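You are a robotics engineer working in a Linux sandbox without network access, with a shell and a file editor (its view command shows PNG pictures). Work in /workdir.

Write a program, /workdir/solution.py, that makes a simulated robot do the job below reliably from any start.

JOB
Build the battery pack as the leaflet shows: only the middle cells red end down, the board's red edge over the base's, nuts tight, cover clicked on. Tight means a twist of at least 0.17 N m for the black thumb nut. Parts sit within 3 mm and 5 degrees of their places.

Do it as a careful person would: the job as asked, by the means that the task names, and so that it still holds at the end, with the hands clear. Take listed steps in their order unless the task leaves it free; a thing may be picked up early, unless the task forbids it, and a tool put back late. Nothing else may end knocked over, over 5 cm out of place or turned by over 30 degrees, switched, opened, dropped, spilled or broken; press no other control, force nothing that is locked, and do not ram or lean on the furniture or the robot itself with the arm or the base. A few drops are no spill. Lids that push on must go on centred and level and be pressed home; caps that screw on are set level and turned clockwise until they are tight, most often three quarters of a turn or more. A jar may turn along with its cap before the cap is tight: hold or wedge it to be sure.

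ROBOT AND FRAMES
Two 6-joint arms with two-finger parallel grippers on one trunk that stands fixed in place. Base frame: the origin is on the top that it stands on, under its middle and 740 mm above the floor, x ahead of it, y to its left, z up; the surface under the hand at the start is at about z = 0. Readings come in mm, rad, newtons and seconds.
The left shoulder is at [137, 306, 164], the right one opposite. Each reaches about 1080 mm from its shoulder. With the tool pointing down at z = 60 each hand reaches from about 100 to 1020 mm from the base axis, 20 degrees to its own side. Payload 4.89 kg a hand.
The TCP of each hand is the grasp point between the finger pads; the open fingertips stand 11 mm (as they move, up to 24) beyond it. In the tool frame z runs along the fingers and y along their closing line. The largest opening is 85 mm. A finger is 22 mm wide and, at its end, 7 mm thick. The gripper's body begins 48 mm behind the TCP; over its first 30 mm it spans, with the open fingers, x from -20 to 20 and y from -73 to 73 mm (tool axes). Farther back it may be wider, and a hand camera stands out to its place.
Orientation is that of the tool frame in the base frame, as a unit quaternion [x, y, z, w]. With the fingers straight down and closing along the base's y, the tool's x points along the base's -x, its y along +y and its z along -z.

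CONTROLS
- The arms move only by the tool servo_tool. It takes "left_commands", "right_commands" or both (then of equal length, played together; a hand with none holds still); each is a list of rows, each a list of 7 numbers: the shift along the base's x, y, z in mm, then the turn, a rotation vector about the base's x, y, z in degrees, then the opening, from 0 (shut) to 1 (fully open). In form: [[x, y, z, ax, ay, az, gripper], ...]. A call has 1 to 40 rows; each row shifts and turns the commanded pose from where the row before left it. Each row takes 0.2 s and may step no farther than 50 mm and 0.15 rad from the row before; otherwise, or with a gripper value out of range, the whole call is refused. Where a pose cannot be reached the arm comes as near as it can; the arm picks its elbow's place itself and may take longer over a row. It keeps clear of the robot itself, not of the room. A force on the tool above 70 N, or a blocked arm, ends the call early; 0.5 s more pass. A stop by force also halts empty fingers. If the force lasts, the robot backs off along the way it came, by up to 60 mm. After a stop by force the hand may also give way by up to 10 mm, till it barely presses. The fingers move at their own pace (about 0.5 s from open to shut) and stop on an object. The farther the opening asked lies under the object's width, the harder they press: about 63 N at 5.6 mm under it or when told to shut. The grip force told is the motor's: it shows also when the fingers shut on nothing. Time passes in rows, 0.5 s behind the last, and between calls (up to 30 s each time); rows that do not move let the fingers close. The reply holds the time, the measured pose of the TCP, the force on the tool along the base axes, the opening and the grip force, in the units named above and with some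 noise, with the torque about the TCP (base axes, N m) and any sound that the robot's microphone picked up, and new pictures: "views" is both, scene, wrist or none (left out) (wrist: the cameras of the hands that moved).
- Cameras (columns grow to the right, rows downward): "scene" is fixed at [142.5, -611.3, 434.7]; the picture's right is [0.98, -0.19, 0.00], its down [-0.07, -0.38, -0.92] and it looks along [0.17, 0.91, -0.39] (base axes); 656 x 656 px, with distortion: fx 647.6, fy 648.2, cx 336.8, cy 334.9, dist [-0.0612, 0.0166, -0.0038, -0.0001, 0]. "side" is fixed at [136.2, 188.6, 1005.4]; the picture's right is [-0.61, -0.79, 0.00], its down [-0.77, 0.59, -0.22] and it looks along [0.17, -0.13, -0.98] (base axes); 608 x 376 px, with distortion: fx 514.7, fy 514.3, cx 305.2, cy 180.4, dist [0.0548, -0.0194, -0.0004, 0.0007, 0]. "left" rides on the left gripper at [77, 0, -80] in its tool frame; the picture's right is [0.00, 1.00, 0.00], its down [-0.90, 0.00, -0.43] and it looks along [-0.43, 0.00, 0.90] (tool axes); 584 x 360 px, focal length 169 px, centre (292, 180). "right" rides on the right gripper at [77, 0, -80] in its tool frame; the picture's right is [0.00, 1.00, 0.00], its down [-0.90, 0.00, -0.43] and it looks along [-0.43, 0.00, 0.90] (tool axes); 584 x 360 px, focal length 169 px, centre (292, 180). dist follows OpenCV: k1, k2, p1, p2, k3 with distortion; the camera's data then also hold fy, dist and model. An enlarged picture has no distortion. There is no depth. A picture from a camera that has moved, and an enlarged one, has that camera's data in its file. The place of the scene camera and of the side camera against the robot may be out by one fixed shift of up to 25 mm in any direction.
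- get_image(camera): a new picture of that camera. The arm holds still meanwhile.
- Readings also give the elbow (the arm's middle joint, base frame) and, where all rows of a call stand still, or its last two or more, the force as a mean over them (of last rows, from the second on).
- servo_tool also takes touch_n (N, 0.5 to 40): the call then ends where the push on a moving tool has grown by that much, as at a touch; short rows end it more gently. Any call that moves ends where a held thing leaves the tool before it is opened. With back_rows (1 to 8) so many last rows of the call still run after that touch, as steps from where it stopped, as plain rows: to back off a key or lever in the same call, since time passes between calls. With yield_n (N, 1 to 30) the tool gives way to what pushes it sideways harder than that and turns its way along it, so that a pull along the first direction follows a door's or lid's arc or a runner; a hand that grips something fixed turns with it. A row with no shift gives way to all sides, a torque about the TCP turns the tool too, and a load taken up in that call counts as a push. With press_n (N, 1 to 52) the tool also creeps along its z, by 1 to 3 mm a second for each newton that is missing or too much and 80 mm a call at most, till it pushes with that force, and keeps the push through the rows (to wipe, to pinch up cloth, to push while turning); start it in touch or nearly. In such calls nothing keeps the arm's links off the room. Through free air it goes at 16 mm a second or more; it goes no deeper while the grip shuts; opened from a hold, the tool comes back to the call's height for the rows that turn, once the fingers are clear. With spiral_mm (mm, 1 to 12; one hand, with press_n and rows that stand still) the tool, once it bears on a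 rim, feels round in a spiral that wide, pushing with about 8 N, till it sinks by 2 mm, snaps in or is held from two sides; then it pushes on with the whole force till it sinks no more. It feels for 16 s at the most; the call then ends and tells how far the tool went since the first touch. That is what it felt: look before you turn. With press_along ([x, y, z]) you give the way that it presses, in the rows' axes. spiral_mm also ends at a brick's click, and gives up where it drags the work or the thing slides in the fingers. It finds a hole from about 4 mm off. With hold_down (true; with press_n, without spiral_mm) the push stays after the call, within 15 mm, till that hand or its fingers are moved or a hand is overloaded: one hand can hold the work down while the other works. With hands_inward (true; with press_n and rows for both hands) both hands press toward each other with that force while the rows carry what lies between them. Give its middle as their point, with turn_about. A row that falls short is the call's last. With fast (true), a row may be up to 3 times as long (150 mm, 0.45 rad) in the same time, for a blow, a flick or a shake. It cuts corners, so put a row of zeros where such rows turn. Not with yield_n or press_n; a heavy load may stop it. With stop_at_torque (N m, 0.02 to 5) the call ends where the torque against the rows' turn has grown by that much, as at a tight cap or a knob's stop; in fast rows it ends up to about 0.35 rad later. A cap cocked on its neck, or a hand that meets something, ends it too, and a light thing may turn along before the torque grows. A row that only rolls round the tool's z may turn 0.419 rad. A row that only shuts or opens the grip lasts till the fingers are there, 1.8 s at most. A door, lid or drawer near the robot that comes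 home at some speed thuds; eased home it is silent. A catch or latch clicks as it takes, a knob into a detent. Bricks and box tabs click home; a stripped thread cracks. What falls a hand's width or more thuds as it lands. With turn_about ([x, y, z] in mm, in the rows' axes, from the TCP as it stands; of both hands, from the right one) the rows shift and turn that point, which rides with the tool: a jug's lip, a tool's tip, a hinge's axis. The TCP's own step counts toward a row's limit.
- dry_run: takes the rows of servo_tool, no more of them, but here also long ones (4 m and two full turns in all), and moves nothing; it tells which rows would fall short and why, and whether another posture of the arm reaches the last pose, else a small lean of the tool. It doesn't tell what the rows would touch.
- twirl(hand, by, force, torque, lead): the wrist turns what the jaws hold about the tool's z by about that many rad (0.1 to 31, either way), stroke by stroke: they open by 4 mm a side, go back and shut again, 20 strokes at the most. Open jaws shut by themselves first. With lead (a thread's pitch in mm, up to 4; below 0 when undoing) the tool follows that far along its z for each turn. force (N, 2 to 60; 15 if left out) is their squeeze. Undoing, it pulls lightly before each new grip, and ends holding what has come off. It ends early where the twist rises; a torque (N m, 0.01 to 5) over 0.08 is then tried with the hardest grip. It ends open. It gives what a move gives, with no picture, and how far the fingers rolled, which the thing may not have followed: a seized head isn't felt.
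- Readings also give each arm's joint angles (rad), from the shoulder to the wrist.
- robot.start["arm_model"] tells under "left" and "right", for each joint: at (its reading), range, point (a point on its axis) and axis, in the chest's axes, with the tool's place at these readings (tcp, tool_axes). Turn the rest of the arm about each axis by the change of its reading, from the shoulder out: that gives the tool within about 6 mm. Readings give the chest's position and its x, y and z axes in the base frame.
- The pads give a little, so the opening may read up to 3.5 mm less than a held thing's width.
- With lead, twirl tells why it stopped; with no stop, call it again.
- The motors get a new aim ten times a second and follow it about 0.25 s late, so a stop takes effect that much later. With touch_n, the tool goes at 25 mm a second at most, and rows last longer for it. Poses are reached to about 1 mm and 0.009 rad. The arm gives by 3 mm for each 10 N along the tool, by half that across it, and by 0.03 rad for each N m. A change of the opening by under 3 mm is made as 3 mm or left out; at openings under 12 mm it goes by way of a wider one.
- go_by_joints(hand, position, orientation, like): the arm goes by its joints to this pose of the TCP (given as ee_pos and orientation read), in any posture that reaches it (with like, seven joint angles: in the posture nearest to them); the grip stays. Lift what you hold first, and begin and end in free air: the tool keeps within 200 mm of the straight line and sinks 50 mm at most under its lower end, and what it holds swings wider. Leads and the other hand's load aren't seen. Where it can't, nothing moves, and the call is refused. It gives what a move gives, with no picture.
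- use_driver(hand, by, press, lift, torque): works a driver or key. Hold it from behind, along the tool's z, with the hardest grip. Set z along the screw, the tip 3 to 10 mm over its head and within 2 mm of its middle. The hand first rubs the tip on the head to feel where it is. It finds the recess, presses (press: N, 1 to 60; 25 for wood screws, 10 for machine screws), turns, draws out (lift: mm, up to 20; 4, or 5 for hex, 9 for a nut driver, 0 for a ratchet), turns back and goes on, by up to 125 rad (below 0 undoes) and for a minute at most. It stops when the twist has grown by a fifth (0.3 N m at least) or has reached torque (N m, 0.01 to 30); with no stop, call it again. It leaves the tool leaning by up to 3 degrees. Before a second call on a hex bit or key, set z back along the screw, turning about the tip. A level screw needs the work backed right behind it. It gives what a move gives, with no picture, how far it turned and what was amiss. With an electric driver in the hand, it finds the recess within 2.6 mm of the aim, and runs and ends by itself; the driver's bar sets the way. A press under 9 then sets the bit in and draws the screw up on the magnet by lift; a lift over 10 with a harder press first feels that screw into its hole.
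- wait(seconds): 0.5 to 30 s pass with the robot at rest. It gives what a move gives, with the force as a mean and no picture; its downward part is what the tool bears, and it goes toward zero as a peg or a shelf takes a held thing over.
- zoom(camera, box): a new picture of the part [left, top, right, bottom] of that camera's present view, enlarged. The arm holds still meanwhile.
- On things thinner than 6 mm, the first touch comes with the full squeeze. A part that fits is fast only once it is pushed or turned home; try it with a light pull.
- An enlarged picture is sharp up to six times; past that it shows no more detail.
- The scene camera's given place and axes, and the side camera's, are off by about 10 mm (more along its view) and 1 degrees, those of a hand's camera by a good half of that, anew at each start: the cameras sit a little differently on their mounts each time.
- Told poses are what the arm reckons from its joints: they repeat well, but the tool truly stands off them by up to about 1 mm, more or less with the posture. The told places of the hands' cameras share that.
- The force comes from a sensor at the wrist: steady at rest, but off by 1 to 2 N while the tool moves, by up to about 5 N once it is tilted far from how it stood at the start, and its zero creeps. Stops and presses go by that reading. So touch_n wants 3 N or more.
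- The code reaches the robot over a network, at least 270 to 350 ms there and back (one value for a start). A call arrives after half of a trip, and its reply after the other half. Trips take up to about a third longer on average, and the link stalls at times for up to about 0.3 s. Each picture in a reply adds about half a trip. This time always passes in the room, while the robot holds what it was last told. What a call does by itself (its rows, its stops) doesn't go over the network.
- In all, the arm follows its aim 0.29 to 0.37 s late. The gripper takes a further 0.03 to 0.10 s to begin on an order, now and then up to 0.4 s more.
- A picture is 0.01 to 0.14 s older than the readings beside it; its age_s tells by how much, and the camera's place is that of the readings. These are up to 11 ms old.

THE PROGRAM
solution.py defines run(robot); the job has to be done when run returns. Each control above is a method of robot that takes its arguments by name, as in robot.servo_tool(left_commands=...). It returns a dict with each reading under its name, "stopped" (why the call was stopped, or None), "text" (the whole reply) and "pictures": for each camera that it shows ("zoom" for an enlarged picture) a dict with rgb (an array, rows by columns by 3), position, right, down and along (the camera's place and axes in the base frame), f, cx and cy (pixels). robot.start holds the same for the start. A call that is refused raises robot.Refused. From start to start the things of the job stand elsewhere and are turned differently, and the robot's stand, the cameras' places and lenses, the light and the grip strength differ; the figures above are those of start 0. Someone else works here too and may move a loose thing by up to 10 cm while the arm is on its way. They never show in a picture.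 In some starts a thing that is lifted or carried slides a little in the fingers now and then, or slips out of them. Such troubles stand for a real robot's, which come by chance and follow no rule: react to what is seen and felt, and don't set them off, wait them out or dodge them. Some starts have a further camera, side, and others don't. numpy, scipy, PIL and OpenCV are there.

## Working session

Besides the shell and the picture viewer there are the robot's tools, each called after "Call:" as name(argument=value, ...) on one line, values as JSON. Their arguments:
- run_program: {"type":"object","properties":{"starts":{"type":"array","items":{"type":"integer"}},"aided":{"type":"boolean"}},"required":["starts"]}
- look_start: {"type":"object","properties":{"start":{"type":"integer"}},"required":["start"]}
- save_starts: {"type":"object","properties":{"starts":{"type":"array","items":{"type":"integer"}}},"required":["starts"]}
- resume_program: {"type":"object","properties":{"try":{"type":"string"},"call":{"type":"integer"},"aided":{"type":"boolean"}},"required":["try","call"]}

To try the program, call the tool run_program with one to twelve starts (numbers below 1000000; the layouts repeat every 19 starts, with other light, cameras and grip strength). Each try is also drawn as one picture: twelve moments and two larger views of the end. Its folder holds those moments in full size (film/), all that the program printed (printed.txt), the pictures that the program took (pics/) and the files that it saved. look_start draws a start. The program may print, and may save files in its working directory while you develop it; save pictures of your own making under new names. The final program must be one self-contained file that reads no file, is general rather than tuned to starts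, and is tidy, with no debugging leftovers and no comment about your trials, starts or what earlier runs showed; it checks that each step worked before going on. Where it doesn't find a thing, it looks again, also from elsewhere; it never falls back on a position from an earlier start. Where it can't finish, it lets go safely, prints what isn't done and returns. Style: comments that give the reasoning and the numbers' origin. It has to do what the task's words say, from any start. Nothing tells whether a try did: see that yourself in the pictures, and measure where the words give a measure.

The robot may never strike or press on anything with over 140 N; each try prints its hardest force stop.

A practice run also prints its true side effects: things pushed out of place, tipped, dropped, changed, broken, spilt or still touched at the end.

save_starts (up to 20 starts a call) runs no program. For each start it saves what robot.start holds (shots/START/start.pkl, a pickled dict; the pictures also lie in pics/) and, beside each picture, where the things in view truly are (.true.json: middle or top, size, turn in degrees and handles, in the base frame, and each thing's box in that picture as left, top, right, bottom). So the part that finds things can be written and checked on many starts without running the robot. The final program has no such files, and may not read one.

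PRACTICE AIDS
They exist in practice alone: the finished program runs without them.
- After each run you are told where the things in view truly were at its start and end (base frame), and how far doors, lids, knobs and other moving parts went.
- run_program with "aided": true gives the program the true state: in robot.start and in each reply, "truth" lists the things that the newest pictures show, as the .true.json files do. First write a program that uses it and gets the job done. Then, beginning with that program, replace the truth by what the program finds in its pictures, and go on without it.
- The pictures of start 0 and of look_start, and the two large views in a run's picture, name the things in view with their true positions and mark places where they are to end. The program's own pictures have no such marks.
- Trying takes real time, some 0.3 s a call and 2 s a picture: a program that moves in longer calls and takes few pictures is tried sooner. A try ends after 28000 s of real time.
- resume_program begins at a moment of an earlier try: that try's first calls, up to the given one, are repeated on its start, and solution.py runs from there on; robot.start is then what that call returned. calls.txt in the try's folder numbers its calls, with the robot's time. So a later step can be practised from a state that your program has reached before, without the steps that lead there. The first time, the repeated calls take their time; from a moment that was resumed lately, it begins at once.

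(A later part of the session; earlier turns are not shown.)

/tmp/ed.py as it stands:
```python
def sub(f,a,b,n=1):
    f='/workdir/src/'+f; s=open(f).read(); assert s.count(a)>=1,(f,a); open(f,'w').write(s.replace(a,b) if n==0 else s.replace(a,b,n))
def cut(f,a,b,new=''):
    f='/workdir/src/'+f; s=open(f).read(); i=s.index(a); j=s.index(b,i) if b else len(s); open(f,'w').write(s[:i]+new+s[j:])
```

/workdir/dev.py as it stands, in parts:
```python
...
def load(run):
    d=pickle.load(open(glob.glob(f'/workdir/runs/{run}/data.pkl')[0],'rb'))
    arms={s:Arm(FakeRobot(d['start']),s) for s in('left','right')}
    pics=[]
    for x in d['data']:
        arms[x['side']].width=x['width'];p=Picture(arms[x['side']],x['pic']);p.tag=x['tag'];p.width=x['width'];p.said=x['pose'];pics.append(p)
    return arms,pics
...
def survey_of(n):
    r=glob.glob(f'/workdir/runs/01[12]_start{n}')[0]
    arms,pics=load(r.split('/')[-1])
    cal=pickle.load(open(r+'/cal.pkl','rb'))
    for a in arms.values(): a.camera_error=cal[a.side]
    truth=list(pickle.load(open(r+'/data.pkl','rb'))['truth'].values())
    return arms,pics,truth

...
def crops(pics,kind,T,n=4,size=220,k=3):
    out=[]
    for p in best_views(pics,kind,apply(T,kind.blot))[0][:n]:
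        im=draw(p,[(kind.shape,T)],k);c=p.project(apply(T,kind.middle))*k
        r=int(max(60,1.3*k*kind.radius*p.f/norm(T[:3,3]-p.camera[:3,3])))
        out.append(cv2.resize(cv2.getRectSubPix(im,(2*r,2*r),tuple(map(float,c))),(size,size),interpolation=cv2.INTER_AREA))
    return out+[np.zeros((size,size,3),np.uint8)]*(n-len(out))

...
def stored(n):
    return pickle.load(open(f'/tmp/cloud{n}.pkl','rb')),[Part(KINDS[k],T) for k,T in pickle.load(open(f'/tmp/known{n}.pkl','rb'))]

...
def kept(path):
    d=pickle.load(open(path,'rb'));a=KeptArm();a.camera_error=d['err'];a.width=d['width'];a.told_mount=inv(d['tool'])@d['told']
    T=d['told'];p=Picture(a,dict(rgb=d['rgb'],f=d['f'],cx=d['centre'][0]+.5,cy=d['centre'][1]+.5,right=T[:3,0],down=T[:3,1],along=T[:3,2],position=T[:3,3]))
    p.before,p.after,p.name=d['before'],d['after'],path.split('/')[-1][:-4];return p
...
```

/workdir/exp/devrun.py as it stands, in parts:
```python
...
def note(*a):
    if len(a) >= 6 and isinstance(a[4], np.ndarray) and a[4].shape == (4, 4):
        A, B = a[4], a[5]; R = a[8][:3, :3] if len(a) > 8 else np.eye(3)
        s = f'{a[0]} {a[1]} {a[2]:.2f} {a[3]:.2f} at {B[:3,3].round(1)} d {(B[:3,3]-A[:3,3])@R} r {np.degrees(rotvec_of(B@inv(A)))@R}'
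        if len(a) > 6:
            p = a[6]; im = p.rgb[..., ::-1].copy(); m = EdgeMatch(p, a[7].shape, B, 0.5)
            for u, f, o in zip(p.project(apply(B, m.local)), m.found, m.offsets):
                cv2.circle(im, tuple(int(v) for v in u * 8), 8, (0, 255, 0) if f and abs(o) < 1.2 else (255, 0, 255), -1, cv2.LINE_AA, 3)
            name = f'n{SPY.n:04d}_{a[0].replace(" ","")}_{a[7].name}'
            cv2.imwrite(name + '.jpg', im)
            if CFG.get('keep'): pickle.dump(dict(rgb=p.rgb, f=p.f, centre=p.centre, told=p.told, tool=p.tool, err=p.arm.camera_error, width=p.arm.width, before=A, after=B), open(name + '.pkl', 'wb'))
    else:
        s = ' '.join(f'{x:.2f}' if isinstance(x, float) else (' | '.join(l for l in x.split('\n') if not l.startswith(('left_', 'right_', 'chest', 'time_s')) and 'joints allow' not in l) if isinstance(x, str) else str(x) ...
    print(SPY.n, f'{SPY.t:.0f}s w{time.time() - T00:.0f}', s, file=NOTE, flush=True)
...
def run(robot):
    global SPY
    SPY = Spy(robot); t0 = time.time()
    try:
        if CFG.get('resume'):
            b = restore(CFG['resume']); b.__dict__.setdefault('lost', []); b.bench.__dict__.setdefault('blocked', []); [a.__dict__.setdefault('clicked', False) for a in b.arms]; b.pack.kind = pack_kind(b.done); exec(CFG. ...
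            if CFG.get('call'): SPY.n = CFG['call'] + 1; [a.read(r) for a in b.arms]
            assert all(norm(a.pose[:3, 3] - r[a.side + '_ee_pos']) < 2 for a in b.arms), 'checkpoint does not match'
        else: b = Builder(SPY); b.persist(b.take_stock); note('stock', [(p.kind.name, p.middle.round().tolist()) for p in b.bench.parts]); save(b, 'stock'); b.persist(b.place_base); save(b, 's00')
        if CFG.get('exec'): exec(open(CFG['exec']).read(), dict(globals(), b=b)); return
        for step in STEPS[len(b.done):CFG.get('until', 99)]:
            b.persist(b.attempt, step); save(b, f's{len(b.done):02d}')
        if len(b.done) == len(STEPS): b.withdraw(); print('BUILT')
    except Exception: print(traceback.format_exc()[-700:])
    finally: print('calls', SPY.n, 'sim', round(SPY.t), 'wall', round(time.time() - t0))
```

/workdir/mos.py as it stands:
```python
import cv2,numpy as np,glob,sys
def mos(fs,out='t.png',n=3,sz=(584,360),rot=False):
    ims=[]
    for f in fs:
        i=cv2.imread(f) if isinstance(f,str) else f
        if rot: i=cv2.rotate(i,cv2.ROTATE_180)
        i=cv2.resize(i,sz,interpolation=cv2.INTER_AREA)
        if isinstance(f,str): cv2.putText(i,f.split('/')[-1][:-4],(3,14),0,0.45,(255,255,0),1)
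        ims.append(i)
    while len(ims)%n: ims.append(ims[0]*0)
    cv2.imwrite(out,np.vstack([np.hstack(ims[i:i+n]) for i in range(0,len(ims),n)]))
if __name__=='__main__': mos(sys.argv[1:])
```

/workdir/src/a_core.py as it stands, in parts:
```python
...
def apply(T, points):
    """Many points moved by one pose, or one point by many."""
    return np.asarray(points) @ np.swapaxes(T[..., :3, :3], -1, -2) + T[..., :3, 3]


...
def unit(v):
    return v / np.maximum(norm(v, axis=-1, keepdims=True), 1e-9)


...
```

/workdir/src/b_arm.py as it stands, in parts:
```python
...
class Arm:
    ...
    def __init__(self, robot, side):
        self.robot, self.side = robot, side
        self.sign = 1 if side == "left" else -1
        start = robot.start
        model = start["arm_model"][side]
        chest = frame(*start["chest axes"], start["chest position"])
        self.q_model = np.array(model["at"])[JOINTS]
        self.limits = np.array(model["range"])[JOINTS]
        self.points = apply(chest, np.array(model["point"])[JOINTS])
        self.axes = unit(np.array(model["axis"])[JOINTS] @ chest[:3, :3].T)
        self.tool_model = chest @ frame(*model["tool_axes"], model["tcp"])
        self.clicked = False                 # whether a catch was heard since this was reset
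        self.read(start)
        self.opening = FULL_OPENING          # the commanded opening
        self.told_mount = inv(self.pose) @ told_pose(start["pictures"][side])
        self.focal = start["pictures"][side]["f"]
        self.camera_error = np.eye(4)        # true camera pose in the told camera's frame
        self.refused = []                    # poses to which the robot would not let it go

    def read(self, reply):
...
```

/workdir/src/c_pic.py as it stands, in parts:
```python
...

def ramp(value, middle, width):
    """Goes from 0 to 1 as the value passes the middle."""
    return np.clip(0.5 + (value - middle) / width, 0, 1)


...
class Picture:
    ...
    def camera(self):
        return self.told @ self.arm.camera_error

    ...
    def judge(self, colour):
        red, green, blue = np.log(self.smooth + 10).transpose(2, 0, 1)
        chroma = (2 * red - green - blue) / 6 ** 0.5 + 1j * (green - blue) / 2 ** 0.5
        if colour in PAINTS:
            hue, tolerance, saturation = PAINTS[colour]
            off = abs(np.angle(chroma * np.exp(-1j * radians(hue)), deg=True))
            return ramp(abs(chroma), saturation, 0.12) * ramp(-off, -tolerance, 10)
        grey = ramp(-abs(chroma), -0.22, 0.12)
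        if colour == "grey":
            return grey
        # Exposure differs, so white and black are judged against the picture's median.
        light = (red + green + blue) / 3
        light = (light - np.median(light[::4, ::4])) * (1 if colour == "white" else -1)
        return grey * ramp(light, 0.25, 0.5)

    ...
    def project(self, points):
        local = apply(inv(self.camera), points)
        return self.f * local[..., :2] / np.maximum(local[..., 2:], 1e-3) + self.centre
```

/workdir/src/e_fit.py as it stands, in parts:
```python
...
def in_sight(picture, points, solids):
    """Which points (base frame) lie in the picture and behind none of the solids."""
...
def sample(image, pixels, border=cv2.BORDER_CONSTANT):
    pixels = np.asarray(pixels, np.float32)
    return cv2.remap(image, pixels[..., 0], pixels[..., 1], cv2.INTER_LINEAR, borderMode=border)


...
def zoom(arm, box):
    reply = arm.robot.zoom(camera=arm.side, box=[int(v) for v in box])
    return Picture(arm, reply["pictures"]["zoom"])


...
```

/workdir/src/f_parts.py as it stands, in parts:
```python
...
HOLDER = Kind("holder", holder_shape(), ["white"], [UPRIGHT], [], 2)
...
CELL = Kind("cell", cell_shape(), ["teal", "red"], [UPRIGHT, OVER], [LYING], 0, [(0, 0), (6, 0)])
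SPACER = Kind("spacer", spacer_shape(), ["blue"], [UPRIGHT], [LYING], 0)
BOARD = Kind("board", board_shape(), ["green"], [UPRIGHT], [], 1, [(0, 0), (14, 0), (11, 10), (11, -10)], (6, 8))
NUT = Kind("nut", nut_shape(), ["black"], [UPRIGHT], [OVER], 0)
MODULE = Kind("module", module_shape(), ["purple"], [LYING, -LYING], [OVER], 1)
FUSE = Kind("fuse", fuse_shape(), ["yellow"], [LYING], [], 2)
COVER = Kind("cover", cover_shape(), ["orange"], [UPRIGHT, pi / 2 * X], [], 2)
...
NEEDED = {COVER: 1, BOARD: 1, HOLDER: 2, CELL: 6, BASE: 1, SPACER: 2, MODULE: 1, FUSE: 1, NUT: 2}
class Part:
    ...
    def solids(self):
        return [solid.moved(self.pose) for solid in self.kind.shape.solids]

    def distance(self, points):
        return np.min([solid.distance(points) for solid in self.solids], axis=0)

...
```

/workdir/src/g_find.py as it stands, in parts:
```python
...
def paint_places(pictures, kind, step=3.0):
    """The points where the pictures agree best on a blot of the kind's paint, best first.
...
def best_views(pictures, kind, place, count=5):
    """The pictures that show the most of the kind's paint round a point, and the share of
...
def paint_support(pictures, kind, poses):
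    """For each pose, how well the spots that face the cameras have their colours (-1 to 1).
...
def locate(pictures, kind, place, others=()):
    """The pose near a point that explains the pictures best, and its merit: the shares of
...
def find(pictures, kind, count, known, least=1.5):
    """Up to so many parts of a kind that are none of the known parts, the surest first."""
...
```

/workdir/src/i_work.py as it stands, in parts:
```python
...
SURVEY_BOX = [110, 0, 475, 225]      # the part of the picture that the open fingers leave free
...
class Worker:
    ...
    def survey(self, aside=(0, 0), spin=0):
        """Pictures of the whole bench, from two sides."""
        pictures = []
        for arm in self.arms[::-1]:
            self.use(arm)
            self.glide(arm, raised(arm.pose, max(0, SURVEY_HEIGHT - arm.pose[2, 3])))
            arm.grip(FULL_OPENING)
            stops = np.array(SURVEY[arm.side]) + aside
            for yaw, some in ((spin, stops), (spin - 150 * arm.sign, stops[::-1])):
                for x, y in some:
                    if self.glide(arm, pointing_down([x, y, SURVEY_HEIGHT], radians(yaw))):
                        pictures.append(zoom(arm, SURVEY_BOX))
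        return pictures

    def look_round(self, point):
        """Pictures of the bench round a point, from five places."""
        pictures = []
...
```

View /tmp/v.png

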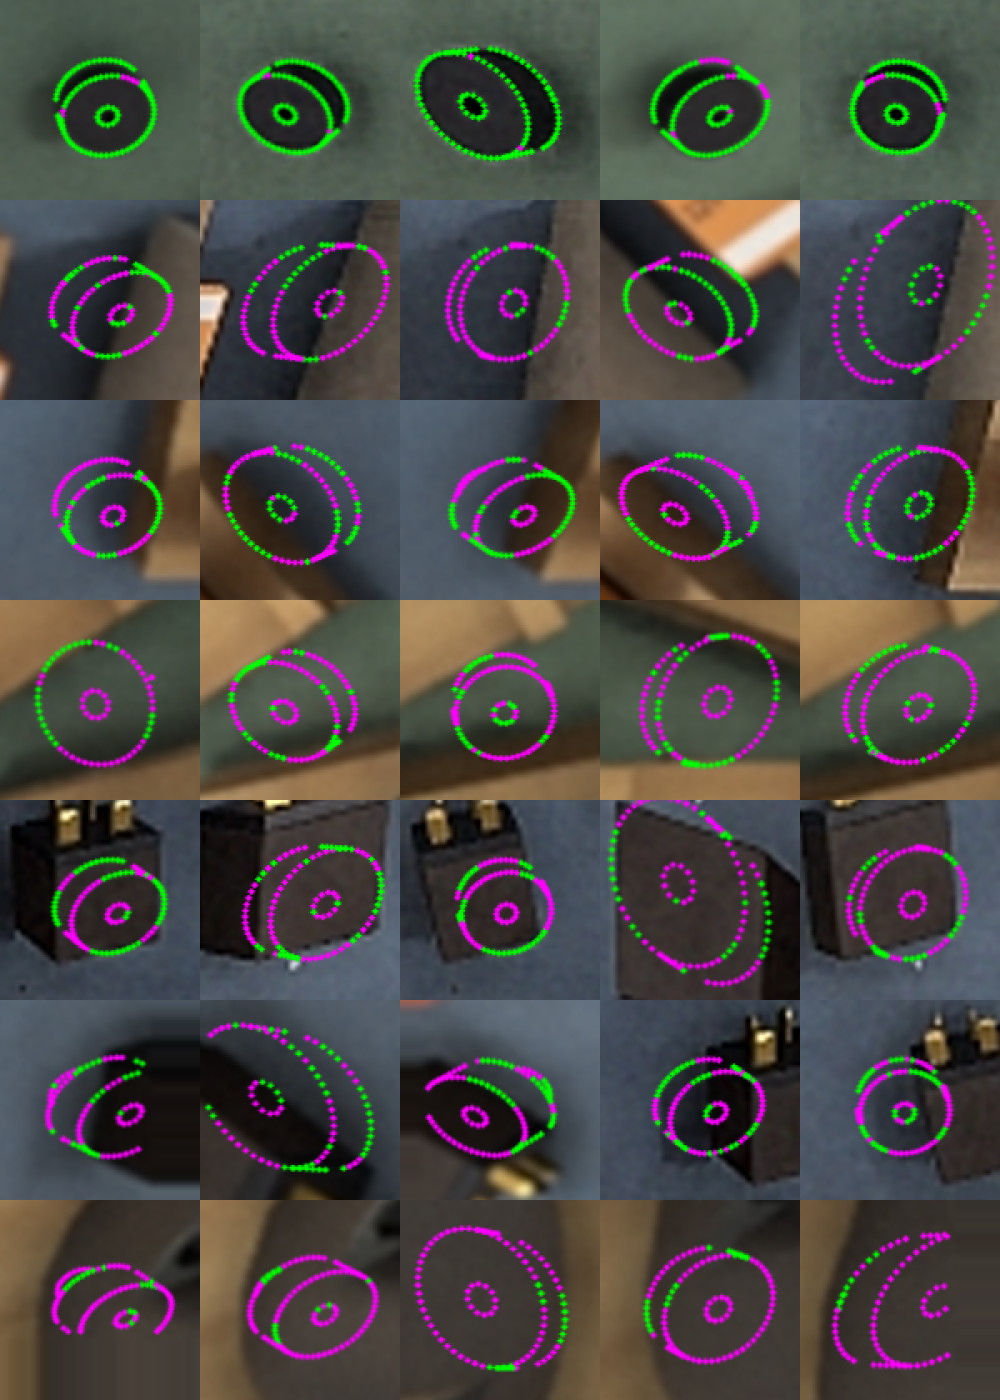

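```bash
cd /workdir && export OMP_NUM_THREADS=1 && cat > /tmp/st.py <<'EOF'
import os
exec(open('dev.py').read())
res=[]
for n in map(int,os.environ['L'].split()):
    arms,pics,truth=survey_of(n); cl,known=stored(n); parts=[]
    for K,count in NEEDED.items():
        places=paint_places(pics,K)
        for part in parts: places=places[part.distance(places)>2]
        true=[p for p in known if p.kind is K]
        for i,place in enumerate(places[:40]):
            close=min(norm((p.middle-place)[:2]) for p in true)<K.radius
            if i>2*count+6 and not close: continue
            near=[p.solids[0] for p in parts if norm(p.middle-place)<200]
            m,T=locate(pics,K,place,near)
            if T is None: continue
            P,ag=best_views(pics,K,place); pa=paint_support(P,K,T[None])[0]
            d=[norm(p.middle-apply(T,K.middle)) for p in true]
            res.append((n,K.name,i,m,m-pa-ag/2,pa,ag,min(d),int(np.argmin(d))))
        parts+=true
pickle.dump(res,open('/tmp/st_%s.pkl'%os.environ['L'].split()[0],'wb'))
EOF
(L="19 20 21 22 23 24 25 26 27 28" python - < /tmp/st.py &  L="29 30 31 32 33 34 35 36 37" python - < /tmp/st.py; wait); cat > /tmp/st2.py <<'EOF'
import pickle,numpy as np
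R=pickle.load(open('/tmp/st_19.pkl','rb'))+pickle.load(open('/tmp/st_29.pkl','rb'))
f=lambda r:'%d#%d m%.2f s%.2f p%.2f a%.2f'%(r[0],*r[2:7])
for k in dict.fromkeys(r[1] for r in R):
    T={}
    for r in R:
        if r[1]==k and r[7]<8 and ((r[0],r[8]) not in T or r[3]>T[r[0],r[8]][3]): T[r[0],r[8]]=r
    T=list(T.values()); F=[r for r in R if r[1]==k and r[7]>=20]
    print(k,len(T),'maxrank',max(r[2] for r in T))
    print('  T low m',[f(r) for r in sorted(T,key=lambda r:r[3])[:3]]); print('  T low s',[f(r) for r in sorted(T,key=lambda r:r[4])[:3]])
    print('  F hi m',[f(r) for r in sorted(F,key=lambda r:-r[3])[:3]]); print('  F hi s',[f(r) for r in sorted(F,key=lambda r:-r[4])[:3]])
EOF
python /tmp/st2.py
```

```text
cover 19 maxrank 1
  T low m ['33#0 m1.67 s0.46 p0.73 a0.96', '22#0 m1.90 s0.63 p0.79 a0.96', '30#0 m1.92 s0.86 p0.58 a0.96']
  T low s ['33#0 m1.67 s0.46 p0.73 a0.96', '22#0 m1.90 s0.63 p0.79 a0.96', '36#0 m2.00 s0.70 p0.83 a0.94']
  F hi m ['37#1 m1.50 s0.69 p0.33 a0.95', '35#1 m1.48 s0.68 p0.32 a0.95', '25#1 m1.48 s0.62 p0.38 a0.96']
  F hi s ['37#1 m1.50 s0.69 p0.33 a0.95', '35#1 m1.48 s0.68 p0.32 a0.95', '19#1 m1.46 s0.67 p0.31 a0.96']
board 19 maxrank 2
  T low m ['29#1 m1.89 s0.89 p0.59 a0.81', '28#1 m1.93 s0.84 p0.67 a0.85', '24#1 m1.98 s0.86 p0.68 a0.87']
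  T low s ['28#1 m1.93 s0.84 p0.67 a0.85', '32#0 m2.08 s0.85 p0.75 a0.97', '24#1 m1.98 s0.86 p0.68 a0.87']
  F hi m ['24#0 m0.96 s0.25 p0.26 a0.91']
  F hi s ['24#0 m0.96 s0.25 p0.26 a0.91']
holder 38 maxrank 5
  T low m ['22#5 m1.89 s0.55 p0.89 a0.92', '29#2 m2.00 s0.65 p0.87 a0.96', '33#1 m2.00 s0.78 p0.78 a0.88']
  T low s ['22#5 m1.89 s0.55 p0.89 a0.92', '29#2 m2.00 s0.65 p0.87 a0.96', '33#1 m2.00 s0.78 p0.78 a0.88']
  F hi m ['31#8 m1.65 s0.34 p0.83 a0.95', '21#8 m1.61 s0.31 p0.82 a0.96', '20#9 m1.61 s0.36 p0.85 a0.80']
  F hi s ['25#6 m1.61 s0.44 p0.84 a0.67', '34#7 m1.43 s0.42 p0.68 a0.67', '33#2 m1.34 s0.41 p0.48 a0.91']
cell 114 maxrank 14
  T low m ['29#14 m1.42 s0.73 p0.37 a0.64', '29#11 m1.49 s0.67 p0.58 a0.48', '19#10 m1.51 s0.75 p0.56 a0.40']
  T low s ['36#0 m1.60 s0.62 p0.59 a0.77', '35#0 m1.82 s0.66 p0.76 a0.80', '20#1 m1.85 s0.66 p0.77 a0.83']
  F hi m ['22#15 m1.54 s0.63 p0.77 a0.29', '26#14 m1.40 s0.44 p0.58 a0.76', '26#15 m1.31 s0.46 p0.46 a0.77']
  F hi s ['22#15 m1.54 s0.63 p0.77 a0.29', '37#1 m1.26 s0.47 p0.30 a0.98', '34#7 m1.20 s0.47 p0.25 a0.97']
base 19 maxrank 1
  T low m ['36#1 m1.77 s0.81 p0.48 a0.98', '25#1 m1.78 s0.87 p0.42 a0.98', '20#0 m1.80 s0.82 p0.50 a0.98']
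  T low s ['32#0 m1.93 s0.77 p0.67 a0.98', '29#0 m1.95 s0.78 p0.69 a0.97', '36#1 m1.77 s0.81 p0.48 a0.98']
  F hi m ['31#3 m1.24 s0.28 p0.50 a0.93', '30#2 m1.22 s0.31 p0.43 a0.98', '31#2 m1.20 s0.33 p0.38 a0.98']
  F hi s ['37#8 m0.81 s0.43 p0.31 a0.15', '19#2 m1.16 s0.41 p0.26 a0.98', '31#21 m0.68 s0.38 p0.25 a0.10']
spacer 38 maxrank 1
  T low m ['37#1 m1.92 s0.83 p0.60 a0.96', '29#1 m1.96 s0.86 p0.65 a0.90', '35#0 m2.06 s0.77 p0.81 a0.96']
  T low s ['35#0 m2.06 s0.77 p0.81 a0.96', '36#1 m2.15 s0.78 p0.88 a0.98', '28#1 m2.07 s0.78 p0.81 a0.97']
  F hi m ['23#2 m1.36 s0.42 p0.74 a0.40', '23#7 m0.98 s0.24 p0.70 a0.10', '26#4 m0.95 s0.32 p0.48 a0.29']
  F hi s ['35#2 m0.84 s0.50 p0.29 a0.11', '23#2 m1.36 s0.42 p0.74 a0.40', '21#3 m0.80 s0.33 p0.42 a0.10']
module 19 maxrank 0
  T low m ['36#0 m1.83 s0.64 p0.70 a0.97', '19#0 m1.90 s0.75 p0.67 a0.96', '25#0 m2.00 s0.82 p0.82 a0.72']
  T low s ['36#0 m1.83 s0.64 p0.70 a0.97', '19#0 m1.90 s0.75 p0.67 a0.96', '35#0 m2.05 s0.80 p0.77 a0.97']
  F hi m ['31#1 m1.20 s0.53 p0.62 a0.09', '22#1 m1.12 s0.45 p0.61 a0.12', '30#1 m1.03 s0.47 p0.52 a0.10']
  F hi s ['22#2 m0.95 s0.60 p0.30 a0.10', '31#2 m0.94 s0.58 p0.32 a0.08', '26#1 m0.97 s0.54 p0.37 a0.11']
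fuse 19 maxrank 1
  T low m ['29#0 m2.01 s0.85 p0.80 a0.71', '23#0 m2.16 s0.82 p0.95 a0.78', '25#0 m2.17 s0.69 p0.99 a0.98']
  T low s ['25#0 m2.17 s0.69 p0.99 a0.98', '24#0 m2.18 s0.72 p0.96 a0.98', '33#1 m2.22 s0.74 p0.99 a0.97']
  F hi m ['31#5 m1.81 s0.80 p0.91 a0.18', '30#6 m1.64 s0.50 p0.98 a0.31', '31#1 m1.61 s0.80 p0.66 a0.29']
  F hi s ['31#5 m1.81 s0.80 p0.91 a0.18', '31#1 m1.61 s0.80 p0.66 a0.29', '30#8 m1.59 s0.79 p0.72 a0.15']
nut 38 maxrank 9
  T low m ['36#1 m2.14 s0.66 p1.00 a0.98', '36#0 m2.17 s0.69 p0.99 a0.98', '29#1 m2.28 s0.88 p1.00 a0.80']
  T low s ['36#1 m2.14 s0.66 p1.00 a0.98', '36#0 m2.17 s0.69 p0.99 a0.98', '33#8 m2.30 s0.82 p1.00 a0.97']
  F hi m ['32#2 m1.91 s0.57 p0.86 a0.96', '19#1 m1.85 s0.56 p0.80 a0.98', '23#5 m1.85 s0.55 p0.82 a0.97']
  F hi s ['24#10 m1.73 s0.77 p0.52 a0.88', '24#8 m1.59 s0.77 p0.38 a0.88', '32#2 m1.91 s0.57 p0.86 a0.96']
```

```bash
cd /workdir && export OMP_NUM_THREADS=1 && cat > /tmp/a.py <<'EOF'
exec(open('dev.py').read())
def chroma(p):
    r,g,b=np.log(p.smooth+10).transpose(2,0,1); return np.dstack([(2*r-g-b)/6**.5,(g-b)/2**.5,p.smooth.mean(2)])
for n in range(19,38):
    arms,pics,truth=survey_of(n); cl,known=stored(n); out=[]
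    P=[p for p in pics if p.arm.side=='right']; C=[chroma(p) for p in P]
    for K,col in ((HOLDER,'white'),(CELL,'teal'),(CELL,'red'),(BOARD,'green'),(SPACER,'blue'),(MODULE,'purple'),(FUSE,'yellow'),(COVER,'orange')):
        v=[]
        for part in known:
            if part.kind is K:
                sp=K.shape.spots[K.shape.colours==col]; pts=apply(part.pose,sp[:,0]); nr=sp[:,1]@part.pose[:3,:3].T
                for p,c in zip(P,C):
                    s=((unit(p.camera[:3,3]-pts)*nr).sum(1)>.45)&(pts[:,2]>(26 if K is CELL else 1))
                    if s.any(): s&=in_sight(p,pts+.3*nr,[x for q in known if norm(q.middle-part.middle)<100 for x in q.solids])
                    if s.any(): v.append(sample(c,p.project(pts[s])[None])[0])
        if v:
            m=np.median(np.vstack(v),0); z=m[0]+1j*m[1]
            out.append(f'{col[:3]} {m[0]:5.2f},{m[1]:5.2f}' if col=='white' else f'{col[:3]} {np.degrees(np.angle(z)):4.0f}/{abs(z):.2f}' + (f' L{m[2]:3.0f}' if col=='teal' else ''))
        else: out.append(' '*13)
    m=np.median(np.vstack([c[::8,::8].reshape(-1,3) for c in C]),0)
    print(n,' '.join(out),'med',m)
EOF
python - < /tmp/a.py
```

```text
19 whi  0.13, 0.10 tea  158/0.38 L 46 red   12/1.04 gre  125/0.32 blu -146/0.61 pur  -58/0.45 yel   52/1.26 ora   33/1.09 med [ 0.14  0.15 97.95]
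20 whi  0.02, 0.03 tea  172/0.48 L 57 red    7/0.80 gre  144/0.34 blu -143/0.61 pur  -74/0.50 yel   53/1.02 ora   30/0.87 med [  0.06   0.09 110.28]
21 whi  0.07, 0.05 tea  167/0.43 L 45 red    8/0.83 gre  134/0.29 blu -142/0.58 pur  -72/0.48 yel   51/1.06 ora   31/0.98 med [ 0.09  0.12 87.7 ]
22 whi  0.06, 0.05 tea  167/0.42 L 60 red    9/0.84 gre  139/0.33 blu -145/0.63 pur  -64/0.43 yel   53/1.01 ora   30/0.92 med [  0.06   0.1  125.37]
23 whi -0.02, 0.00 tea  179/0.61 L 51 red    3/0.83 gre  156/0.34 blu -142/0.70 pur  -79/0.51 yel   54/1.03 ora   30/0.83 med [-0.    0.04 95.86]
24 whi  0.08, 0.05 tea  170/0.48 L 43 red    8/0.91 gre  137/0.28 blu -142/0.61 pur  -68/0.46 yel   52/1.11 ora   33/1.05 med [ 0.11  0.11 85.48]
25 whi  0.12, 0.06 tea  166/0.40 L 58 red   10/0.92 gre  130/0.29 blu -141/0.59 pur  -63/0.55 yel   51/1.03 ora   30/1.05 med [  0.15   0.12 119.42]
26 whi  0.02, 0.02 tea  175/0.52 L 51 red    5/0.89 gre  151/0.35 blu -144/0.67 pur  -77/0.49 yel   54/1.09 ora   31/0.96 med [  0.01   0.06 105.5 ]
27 whi  0.08, 0.06 tea  169/0.46 L 54 red    8/0.98 gre  136/0.33 blu -144/0.61 pur  -64/0.47 yel   53/1.23 ora   30/0.94 med [  0.09   0.11 106.09]
28 whi  0.07, 0.06 tea  167/0.44 L 46 red   10/0.81 gre  138/0.31 blu -140/0.54 pur  -68/0.44 yel   52/0.99 ora   32/1.02 med [ 0.08  0.11 91.79]
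29 whi  0.07, 0.07 tea  161/0.38 L 54 red    9/0.90 gre  133/0.30 blu -144/0.58 pur  -69/0.53 yel   56/0.56 ora   32/1.04 med [  0.08   0.12 118.35]
30 whi  0.03, 0.06 tea  168/0.51 L 49 red   10/0.89 gre  142/0.37 blu -148/0.75 pur  -72/0.39 yel   55/1.28 ora   35/1.06 med [ 0.05  0.11 92.75]
31 whi -0.00, 0.02 tea  172/0.50 L 67 red    7/0.84 gre  147/0.37 blu -144/0.55 pur  -77/0.49 yel   54/1.11 ora   32/0.92 med [  0.01   0.08 127.73]
32 whi  0.06, 0.06 tea  167/0.46 L 56 red    9/1.01 gre  136/0.35 blu -146/0.64 pur  -69/0.48 yel   54/1.10 ora   31/0.95 med [  0.08   0.12 116.82]
33 whi  0.07, 0.08 tea  162/0.42 L 46 red   11/1.00 gre  134/0.31 blu -145/0.60 pur  -67/0.47 yel   54/1.29 ora   32/1.00 med [ 0.08  0.13 97.83]
34 whi  0.06, 0.06 tea  170/0.47 L 49 red    8/0.87 gre  139/0.32 blu -144/0.67 pur  -71/0.45 yel   52/1.05 ora   30/0.90 med [ 0.07  0.1  96.18]
35 whi  0.05, 0.05 tea  171/0.50 L 64 red    7/0.86 gre  137/0.31 blu -143/0.59 pur  -71/0.44 yel   53/1.01 ora   30/0.85 med [  0.08   0.11 114.93]
36 whi  0.09, 0.07 tea  166/0.42 L 51 red    9/0.96 gre  135/0.34 blu -146/0.66 pur  -63/0.43 yel   52/1.02 ora   31/0.98 med [  0.1    0.12 100.45]
37 whi  0.09, 0.07 tea  163/0.39 L 61 red   10/0.90 gre  131/0.32 blu -139/0.50 pur  -66/0.50 yel   53/0.85 ora   31/0.97 med [  0.12   0.13 123.6 ]
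```

```bash
cd /workdir && export OMP_NUM_THREADS=1 && cat > /tmp/a.py <<'EOF'
exec(open('dev.py').read())
def chroma(p):
    r,g,b=np.log(p.smooth+10).transpose(2,0,1); return np.dstack([(2*r-g-b)/6**.5,(g-b)/2**.5,p.smooth.mean(2)])
D={'left':[],'right':[]}
for n in range(19,38):
    arms,pics,truth=survey_of(n); cl,known=stored(n); out=[]
    for side in D:
        P=[p for p in pics if p.arm.side==side]; C=[chroma(p) for p in P]; v=[]
        for part in known:
            if part.kind is HOLDER:
                K=HOLDER; sp=K.shape.spots[K.shape.spots[:,1,2]>.9]; pts=apply(part.pose,sp[:,0])
                for p,c in zip(P,C):
                    s=in_sight(p,pts+.3*Z,[x for q in known if norm(q.middle-part.middle)<100 for x in q.solids])
                    if s.any(): v.append(sample(c,p.project(pts[s])[None])[0])
        w=np.median(np.vstack(v),0)[:2] if v else np.full(2,np.nan)
        A=np.vstack([c[::8,::8].reshape(-1,3) for c in C]); m=np.median(A,0)[:2]
        B=A[(norm(A[:,:2]-[.06,.05],axis=1)<.25)&(A[:,2]<245)]; br=np.median(B[B[:,2]>np.percentile(B[:,2],93)],0)[:2]
        D[side].append(np.r_[w,m-w,br-w]); out.append(D[side][-1])
    print(n,*out)
for s in D: print(s,np.nanmean(D[s],0),np.nanstd(D[s],0)*10)
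EOF
python - < /tmp/a.py
```

```text
19 [ 0.13  0.1  -0.04  0.04 -0.   -0.01] [ 0.13  0.1   0.01  0.06 -0.01 -0.01]
20 [ 0.04  0.04 -0.03  0.03 -0.   -0.01] [ 0.02  0.03  0.03  0.06  0.01 -0.  ]
21 [ 0.05  0.05 -0.04  0.03 -0.   -0.02] [ 0.06  0.05  0.02  0.07  0.   -0.  ]
22 [ 0.01  0.03 -0.03 -0.01 -0.01 -0.02] [ 0.05  0.05  0.    0.05  0.   -0.01]
23 [-0.   -0.   -0.03  0.02 -0.01 -0.02] [-0.02 -0.    0.02  0.05 -0.01 -0.02]
24 [ 0.06  0.04 -0.02  0.04 -0.01 -0.01] [ 0.07  0.04  0.04  0.07  0.   -0.01]
25 [0.   0.   0.03 0.06 0.06 0.03] [ 0.12  0.06  0.02  0.06 -0.02 -0.02]
26 [ 0.02  0.02 -0.02 -0.01 -0.   -0.02] [ 0.02  0.02 -0.01  0.04 -0.01 -0.01]
27 [ 0.08  0.06 -0.03 -0.   -0.   -0.01] [ 0.08  0.05  0.01  0.06 -0.   -0.01]
28 [ 0.07  0.07 -0.03  0.03 -0.   -0.02] [ 0.06  0.06  0.02  0.05 -0.   -0.02]
29 [0.   0.   0.01 0.06 0.06 0.04] [0.06 0.06 0.02 0.05 0.02 0.01]
30 [ 0.05  0.06 -0.03  0.04 -0.01 -0.02] [0.03 0.06 0.02 0.05 0.   0.  ]
31 [0.02 0.02 0.01 0.05 0.02 0.  ] [-0.    0.02  0.01  0.06 -0.   -0.01]
32 [ 0.09  0.09 -0.03  0.03  0.   -0.  ] [ 0.06  0.06  0.02  0.06  0.01 -0.  ]
33 [ 0.1   0.08 -0.02  0.   -0.   -0.02] [ 0.07  0.08  0.    0.05 -0.01 -0.02]
34 [ 0.03  0.04 -0.05  0.02 -0.01 -0.02] [ 0.06  0.05  0.01  0.05 -0.01 -0.02]
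35 [ 0.04  0.03 -0.02  0.03 -0.01 -0.02] [ 0.05  0.05  0.03  0.06 -0.   -0.01]
36 [ 0.06  0.04 -0.03  0.04 -0.   -0.01] [ 0.09  0.07  0.02  0.05 -0.01 -0.02]
37 [ 0.04  0.05 -0.01  0.04  0.01 -0.01] [ 0.08  0.07  0.04  0.06  0.01 -0.01]
left [ 0.05  0.04 -0.02  0.03  0.   -0.01] [0.35 0.28 0.18 0.2  0.2  0.17]
right [ 0.06  0.05  0.02  0.06 -0.   -0.01] [0.36 0.22 0.12 0.08 0.08 0.08]
```

```bash
cd /workdir && export OMP_NUM_THREADS=1 && cat > /tmp/a.py <<'EOF'
exec(open('/tmp/ed.py').read())
sub('c_pic.py','''

def ramp(''','''USUAL_WHITE = 0.055 + 0.04j      # where white lies on that plane, in the light they were measured in


def chroma_of(rgb):
    red, green, blue = np.moveaxis(np.log(rgb + 10), -1, 0)
    return (2 * red - green - blue) / 6 ** 0.5 + 1j * (green - blue) / 2 ** 0.5


def colour_cast(pictures):
    """How far a camera's white is off. The brightest greyish things are paper and white plastic."""
    rgb = np.vstack([picture.smooth[::8, ::8].reshape(-1, 3) for picture in pictures])
    rgb = rgb[(abs(chroma_of(rgb) - USUAL_WHITE) < 0.25) & (rgb.max(axis=1) < 245)]
    light = rgb.sum(axis=1)
    return complex(np.mean(chroma_of(rgb[light >= np.percentile(light, 93)]))) - USUAL_WHITE


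def ramp(''')
sub('c_pic.py','''        red, green, blue = np.log(self.smooth + 10).transpose(2, 0, 1)
        chroma = (2 * red - green - blue) / 6 ** 0.5 + 1j * (green - blue) / 2 ** 0.5
        if colour''','''        chroma = chroma_of(self.smooth) - self.arm.cast
        if colour''')
sub('c_pic.py','light = (red + green + blue) / 3','light = np.log(self.smooth + 10).mean(axis=2)')
sub('b_arm.py','''        self.refused = [] ''','''        self.cast = 0                        # the camera's colour cast
        self.refused = [] ''')
sub('i_work.py','''                        pictures.append(zoom(arm, SURVEY_BOX))
        return pictures
''','''                        pictures.append(zoom(arm, SURVEY_BOX))
            own = [picture for picture in pictures if picture.arm is arm]
            arm.cast = colour_cast(own) if len(own) > 4 else arm.cast
        return pictures
''')
s=open('dev.py').read()
s=s.replace("    for a in arms.values(): a.camera_error=cal[a.side]\n","    for a in arms.values(): a.camera_error=cal[a.side]; a.cast=colour_cast([p for p in pics if p.arm is a])\n")
s=s.replace("a.camera_error=d['err'];","a.camera_error=d['err'];a.cast=d.get('cast',0);")
open('dev.py','w').write(s)
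s=open('exp/devrun.py').read()
s=s.replace("err=p.arm.camera_error,","err=p.arm.camera_error, cast=p.arm.cast,").replace("[a.__dict__.setdefault('clicked', False) for a in b.arms];","[(a.__dict__.setdefault('clicked', False), a.__dict__.setdefault('cast', 0)) for a in b.arms];")
open('exp/devrun.py','w').write(s)
exec(open('dev.py').read())
rows=[]
for n,K in ((33,COVER),(22,COVER),(22,HOLDER),(36,MODULE),(36,NUT)):
    arms,pics,truth=survey_of(n); cl,known=stored(n); print([a.cast for a in arms.values()])
    f=find(pics,K,NEEDED[K],[p for p in known if p.kind is not K])[-1]
    rows.append(np.hstack(crops(pics,K,f.pose,5,280)))
cv2.imwrite('/tmp/v.png',np.vstack(rows))
EOF
python - < /tmp/a.py; (L="19 20 21 22 23 24 25 26 27 28" python - < /tmp/st.py &  L="29 30 31 32 33 34 35 36 37" python - < /tmp/st.py; wait); python /tmp/st2.py | grep -v "hi s"
```

```text
[(0.042627244889736175+0.02238703802227974j), (0.012890837788581848+0.030923052728176116j)]
[(-0.04624585557729006-0.031033549420535565j), (-0.0004544037580490115-0.0066670672595500954j)]
[(-0.04624585557729006-0.031033549420535565j), (-0.0004544037580490115-0.0066670672595500954j)]
[(0.005531064867973327-0.0145156429708004j), (0.02046549290418625+0.015523544549942016j)]
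[(0.005531064867973327-0.0145156429708004j), (0.02046549290418625+0.015523544549942016j)]
cover 19 maxrank 1
  T low m ['33#0 m1.68 s0.46 p0.74 a0.96', '22#0 m1.76 s0.46 p0.81 a0.96', '30#0 m1.82 s0.83 p0.51 a0.96']
  T low s ['33#0 m1.68 s0.46 p0.74 a0.96', '22#0 m1.76 s0.46 p0.81 a0.96', '36#0 m2.00 s0.70 p0.83 a0.94']
  F hi m ['37#1 m1.49 s0.69 p0.32 a0.95', '23#1 m1.48 s0.68 p0.32 a0.95', '25#1 m1.48 s0.62 p0.38 a0.96']
board 19 maxrank 1
  T low m ['29#1 m1.89 s0.89 p0.59 a0.81', '28#1 m1.93 s0.84 p0.66 a0.85', '21#1 m1.97 s0.84 p0.70 a0.84']
  T low s ['28#1 m1.93 s0.84 p0.66 a0.85', '21#1 m1.97 s0.84 p0.70 a0.84', '32#0 m2.08 s0.85 p0.75 a0.97']
  F hi m ['24#0 m0.96 s0.25 p0.26 a0.91']
holder 38 maxrank 5
  T low m ['22#5 m1.89 s0.55 p0.89 a0.92', '29#2 m2.00 s0.65 p0.87 a0.96', '33#1 m2.00 s0.78 p0.78 a0.88']
  T low s ['22#5 m1.89 s0.55 p0.89 a0.92', '29#2 m2.00 s0.65 p0.87 a0.96', '33#1 m2.00 s0.78 p0.78 a0.88']
  F hi m ['31#8 m1.65 s0.34 p0.83 a0.95', '25#6 m1.62 s0.45 p0.84 a0.67', '35#10 m1.61 s0.45 p0.73 a0.86']
cell 114 maxrank 12
  T low m ['29#12 m1.53 s0.72 p0.45 a0.72', '36#0 m1.56 s0.56 p0.61 a0.77', '22#7 m1.59 s0.74 p0.52 a0.67']
  T low s ['36#0 m1.56 s0.56 p0.61 a0.77', '29#7 m1.59 s0.65 p0.64 a0.62', '20#1 m1.85 s0.67 p0.76 a0.83']
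  F hi m ['22#14 m1.53 s0.63 p0.76 a0.29', '30#9 m1.50 s0.55 p0.48 a0.94', '30#11 m1.47 s0.45 p0.56 a0.93']
base 19 maxrank 1
  T low m ['36#1 m1.77 s0.81 p0.48 a0.98', '25#1 m1.78 s0.87 p0.42 a0.98', '20#0 m1.81 s0.82 p0.49 a0.98']
  T low s ['32#0 m1.94 s0.77 p0.68 a0.98', '29#0 m1.95 s0.77 p0.69 a0.97', '36#1 m1.77 s0.81 p0.48 a0.98']
  F hi m ['31#2 m1.21 s0.29 p0.43 a0.98', '23#3 m1.20 s0.23 p0.48 a0.96', '19#3 m1.19 s0.29 p0.41 a0.96']
spacer 38 maxrank 1
  T low m ['29#1 m2.06 s0.86 p0.75 a0.90', '35#0 m2.06 s0.77 p0.81 a0.96', '37#1 m2.07 s0.90 p0.69 a0.96']
  T low s ['35#0 m2.06 s0.77 p0.81 a0.96', '28#1 m2.08 s0.79 p0.81 a0.97', '36#0 m2.25 s0.85 p0.91 a0.97']
  F hi m ['26#4 m1.00 s0.30 p0.56 a0.29', '29#3 m0.85 s0.32 p0.38 a0.29', '31#3 m0.76 s0.11 p0.45 a0.40']
module 19 maxrank 0
  T low m ['36#0 m1.87 s0.66 p0.73 a0.97', '25#0 m1.98 s0.82 p0.81 a0.72', '33#0 m2.04 s0.94 p0.63 a0.95']
  T low s ['36#0 m1.87 s0.66 p0.73 a0.97', '35#0 m2.05 s0.80 p0.77 a0.97', '25#0 m1.98 s0.82 p0.81 a0.72']
  F hi m ['26#1 m1.24 s0.50 p0.69 a0.11', '31#1 m1.21 s0.53 p0.63 a0.09', '22#1 m1.11 s0.45 p0.60 a0.12']
fuse 19 maxrank 1
  T low m ['29#0 m1.65 s0.83 p0.58 a0.47', '25#0 m2.10 s0.68 p0.96 a0.93', '24#0 m2.18 s0.72 p0.96 a0.98']
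  T low s ['25#0 m2.10 s0.68 p0.96 a0.93', '24#0 m2.18 s0.72 p0.96 a0.98', '33#0 m2.21 s0.74 p0.98 a0.97']
  F hi m ['31#5 m1.77 s0.80 p0.87 a0.18', '30#6 m1.59 s0.48 p0.96 a0.31', '31#1 m1.57 s0.80 p0.63 a0.29']
nut 38 maxrank 8
  T low m ['36#1 m2.14 s0.66 p1.00 a0.98', '36#0 m2.17 s0.69 p0.99 a0.98', '29#1 m2.28 s0.88 p1.00 a0.80']
  T low s ['36#1 m2.14 s0.66 p1.00 a0.98', '36#0 m2.17 s0.69 p0.99 a0.98', '33#7 m2.30 s0.82 p1.00 a0.97']
  F hi m ['32#2 m1.94 s0.59 p0.87 a0.96', '19#1 m1.86 s0.56 p0.80 a0.98', '23#4 m1.85 s0.40 p0.98 a0.96']
```

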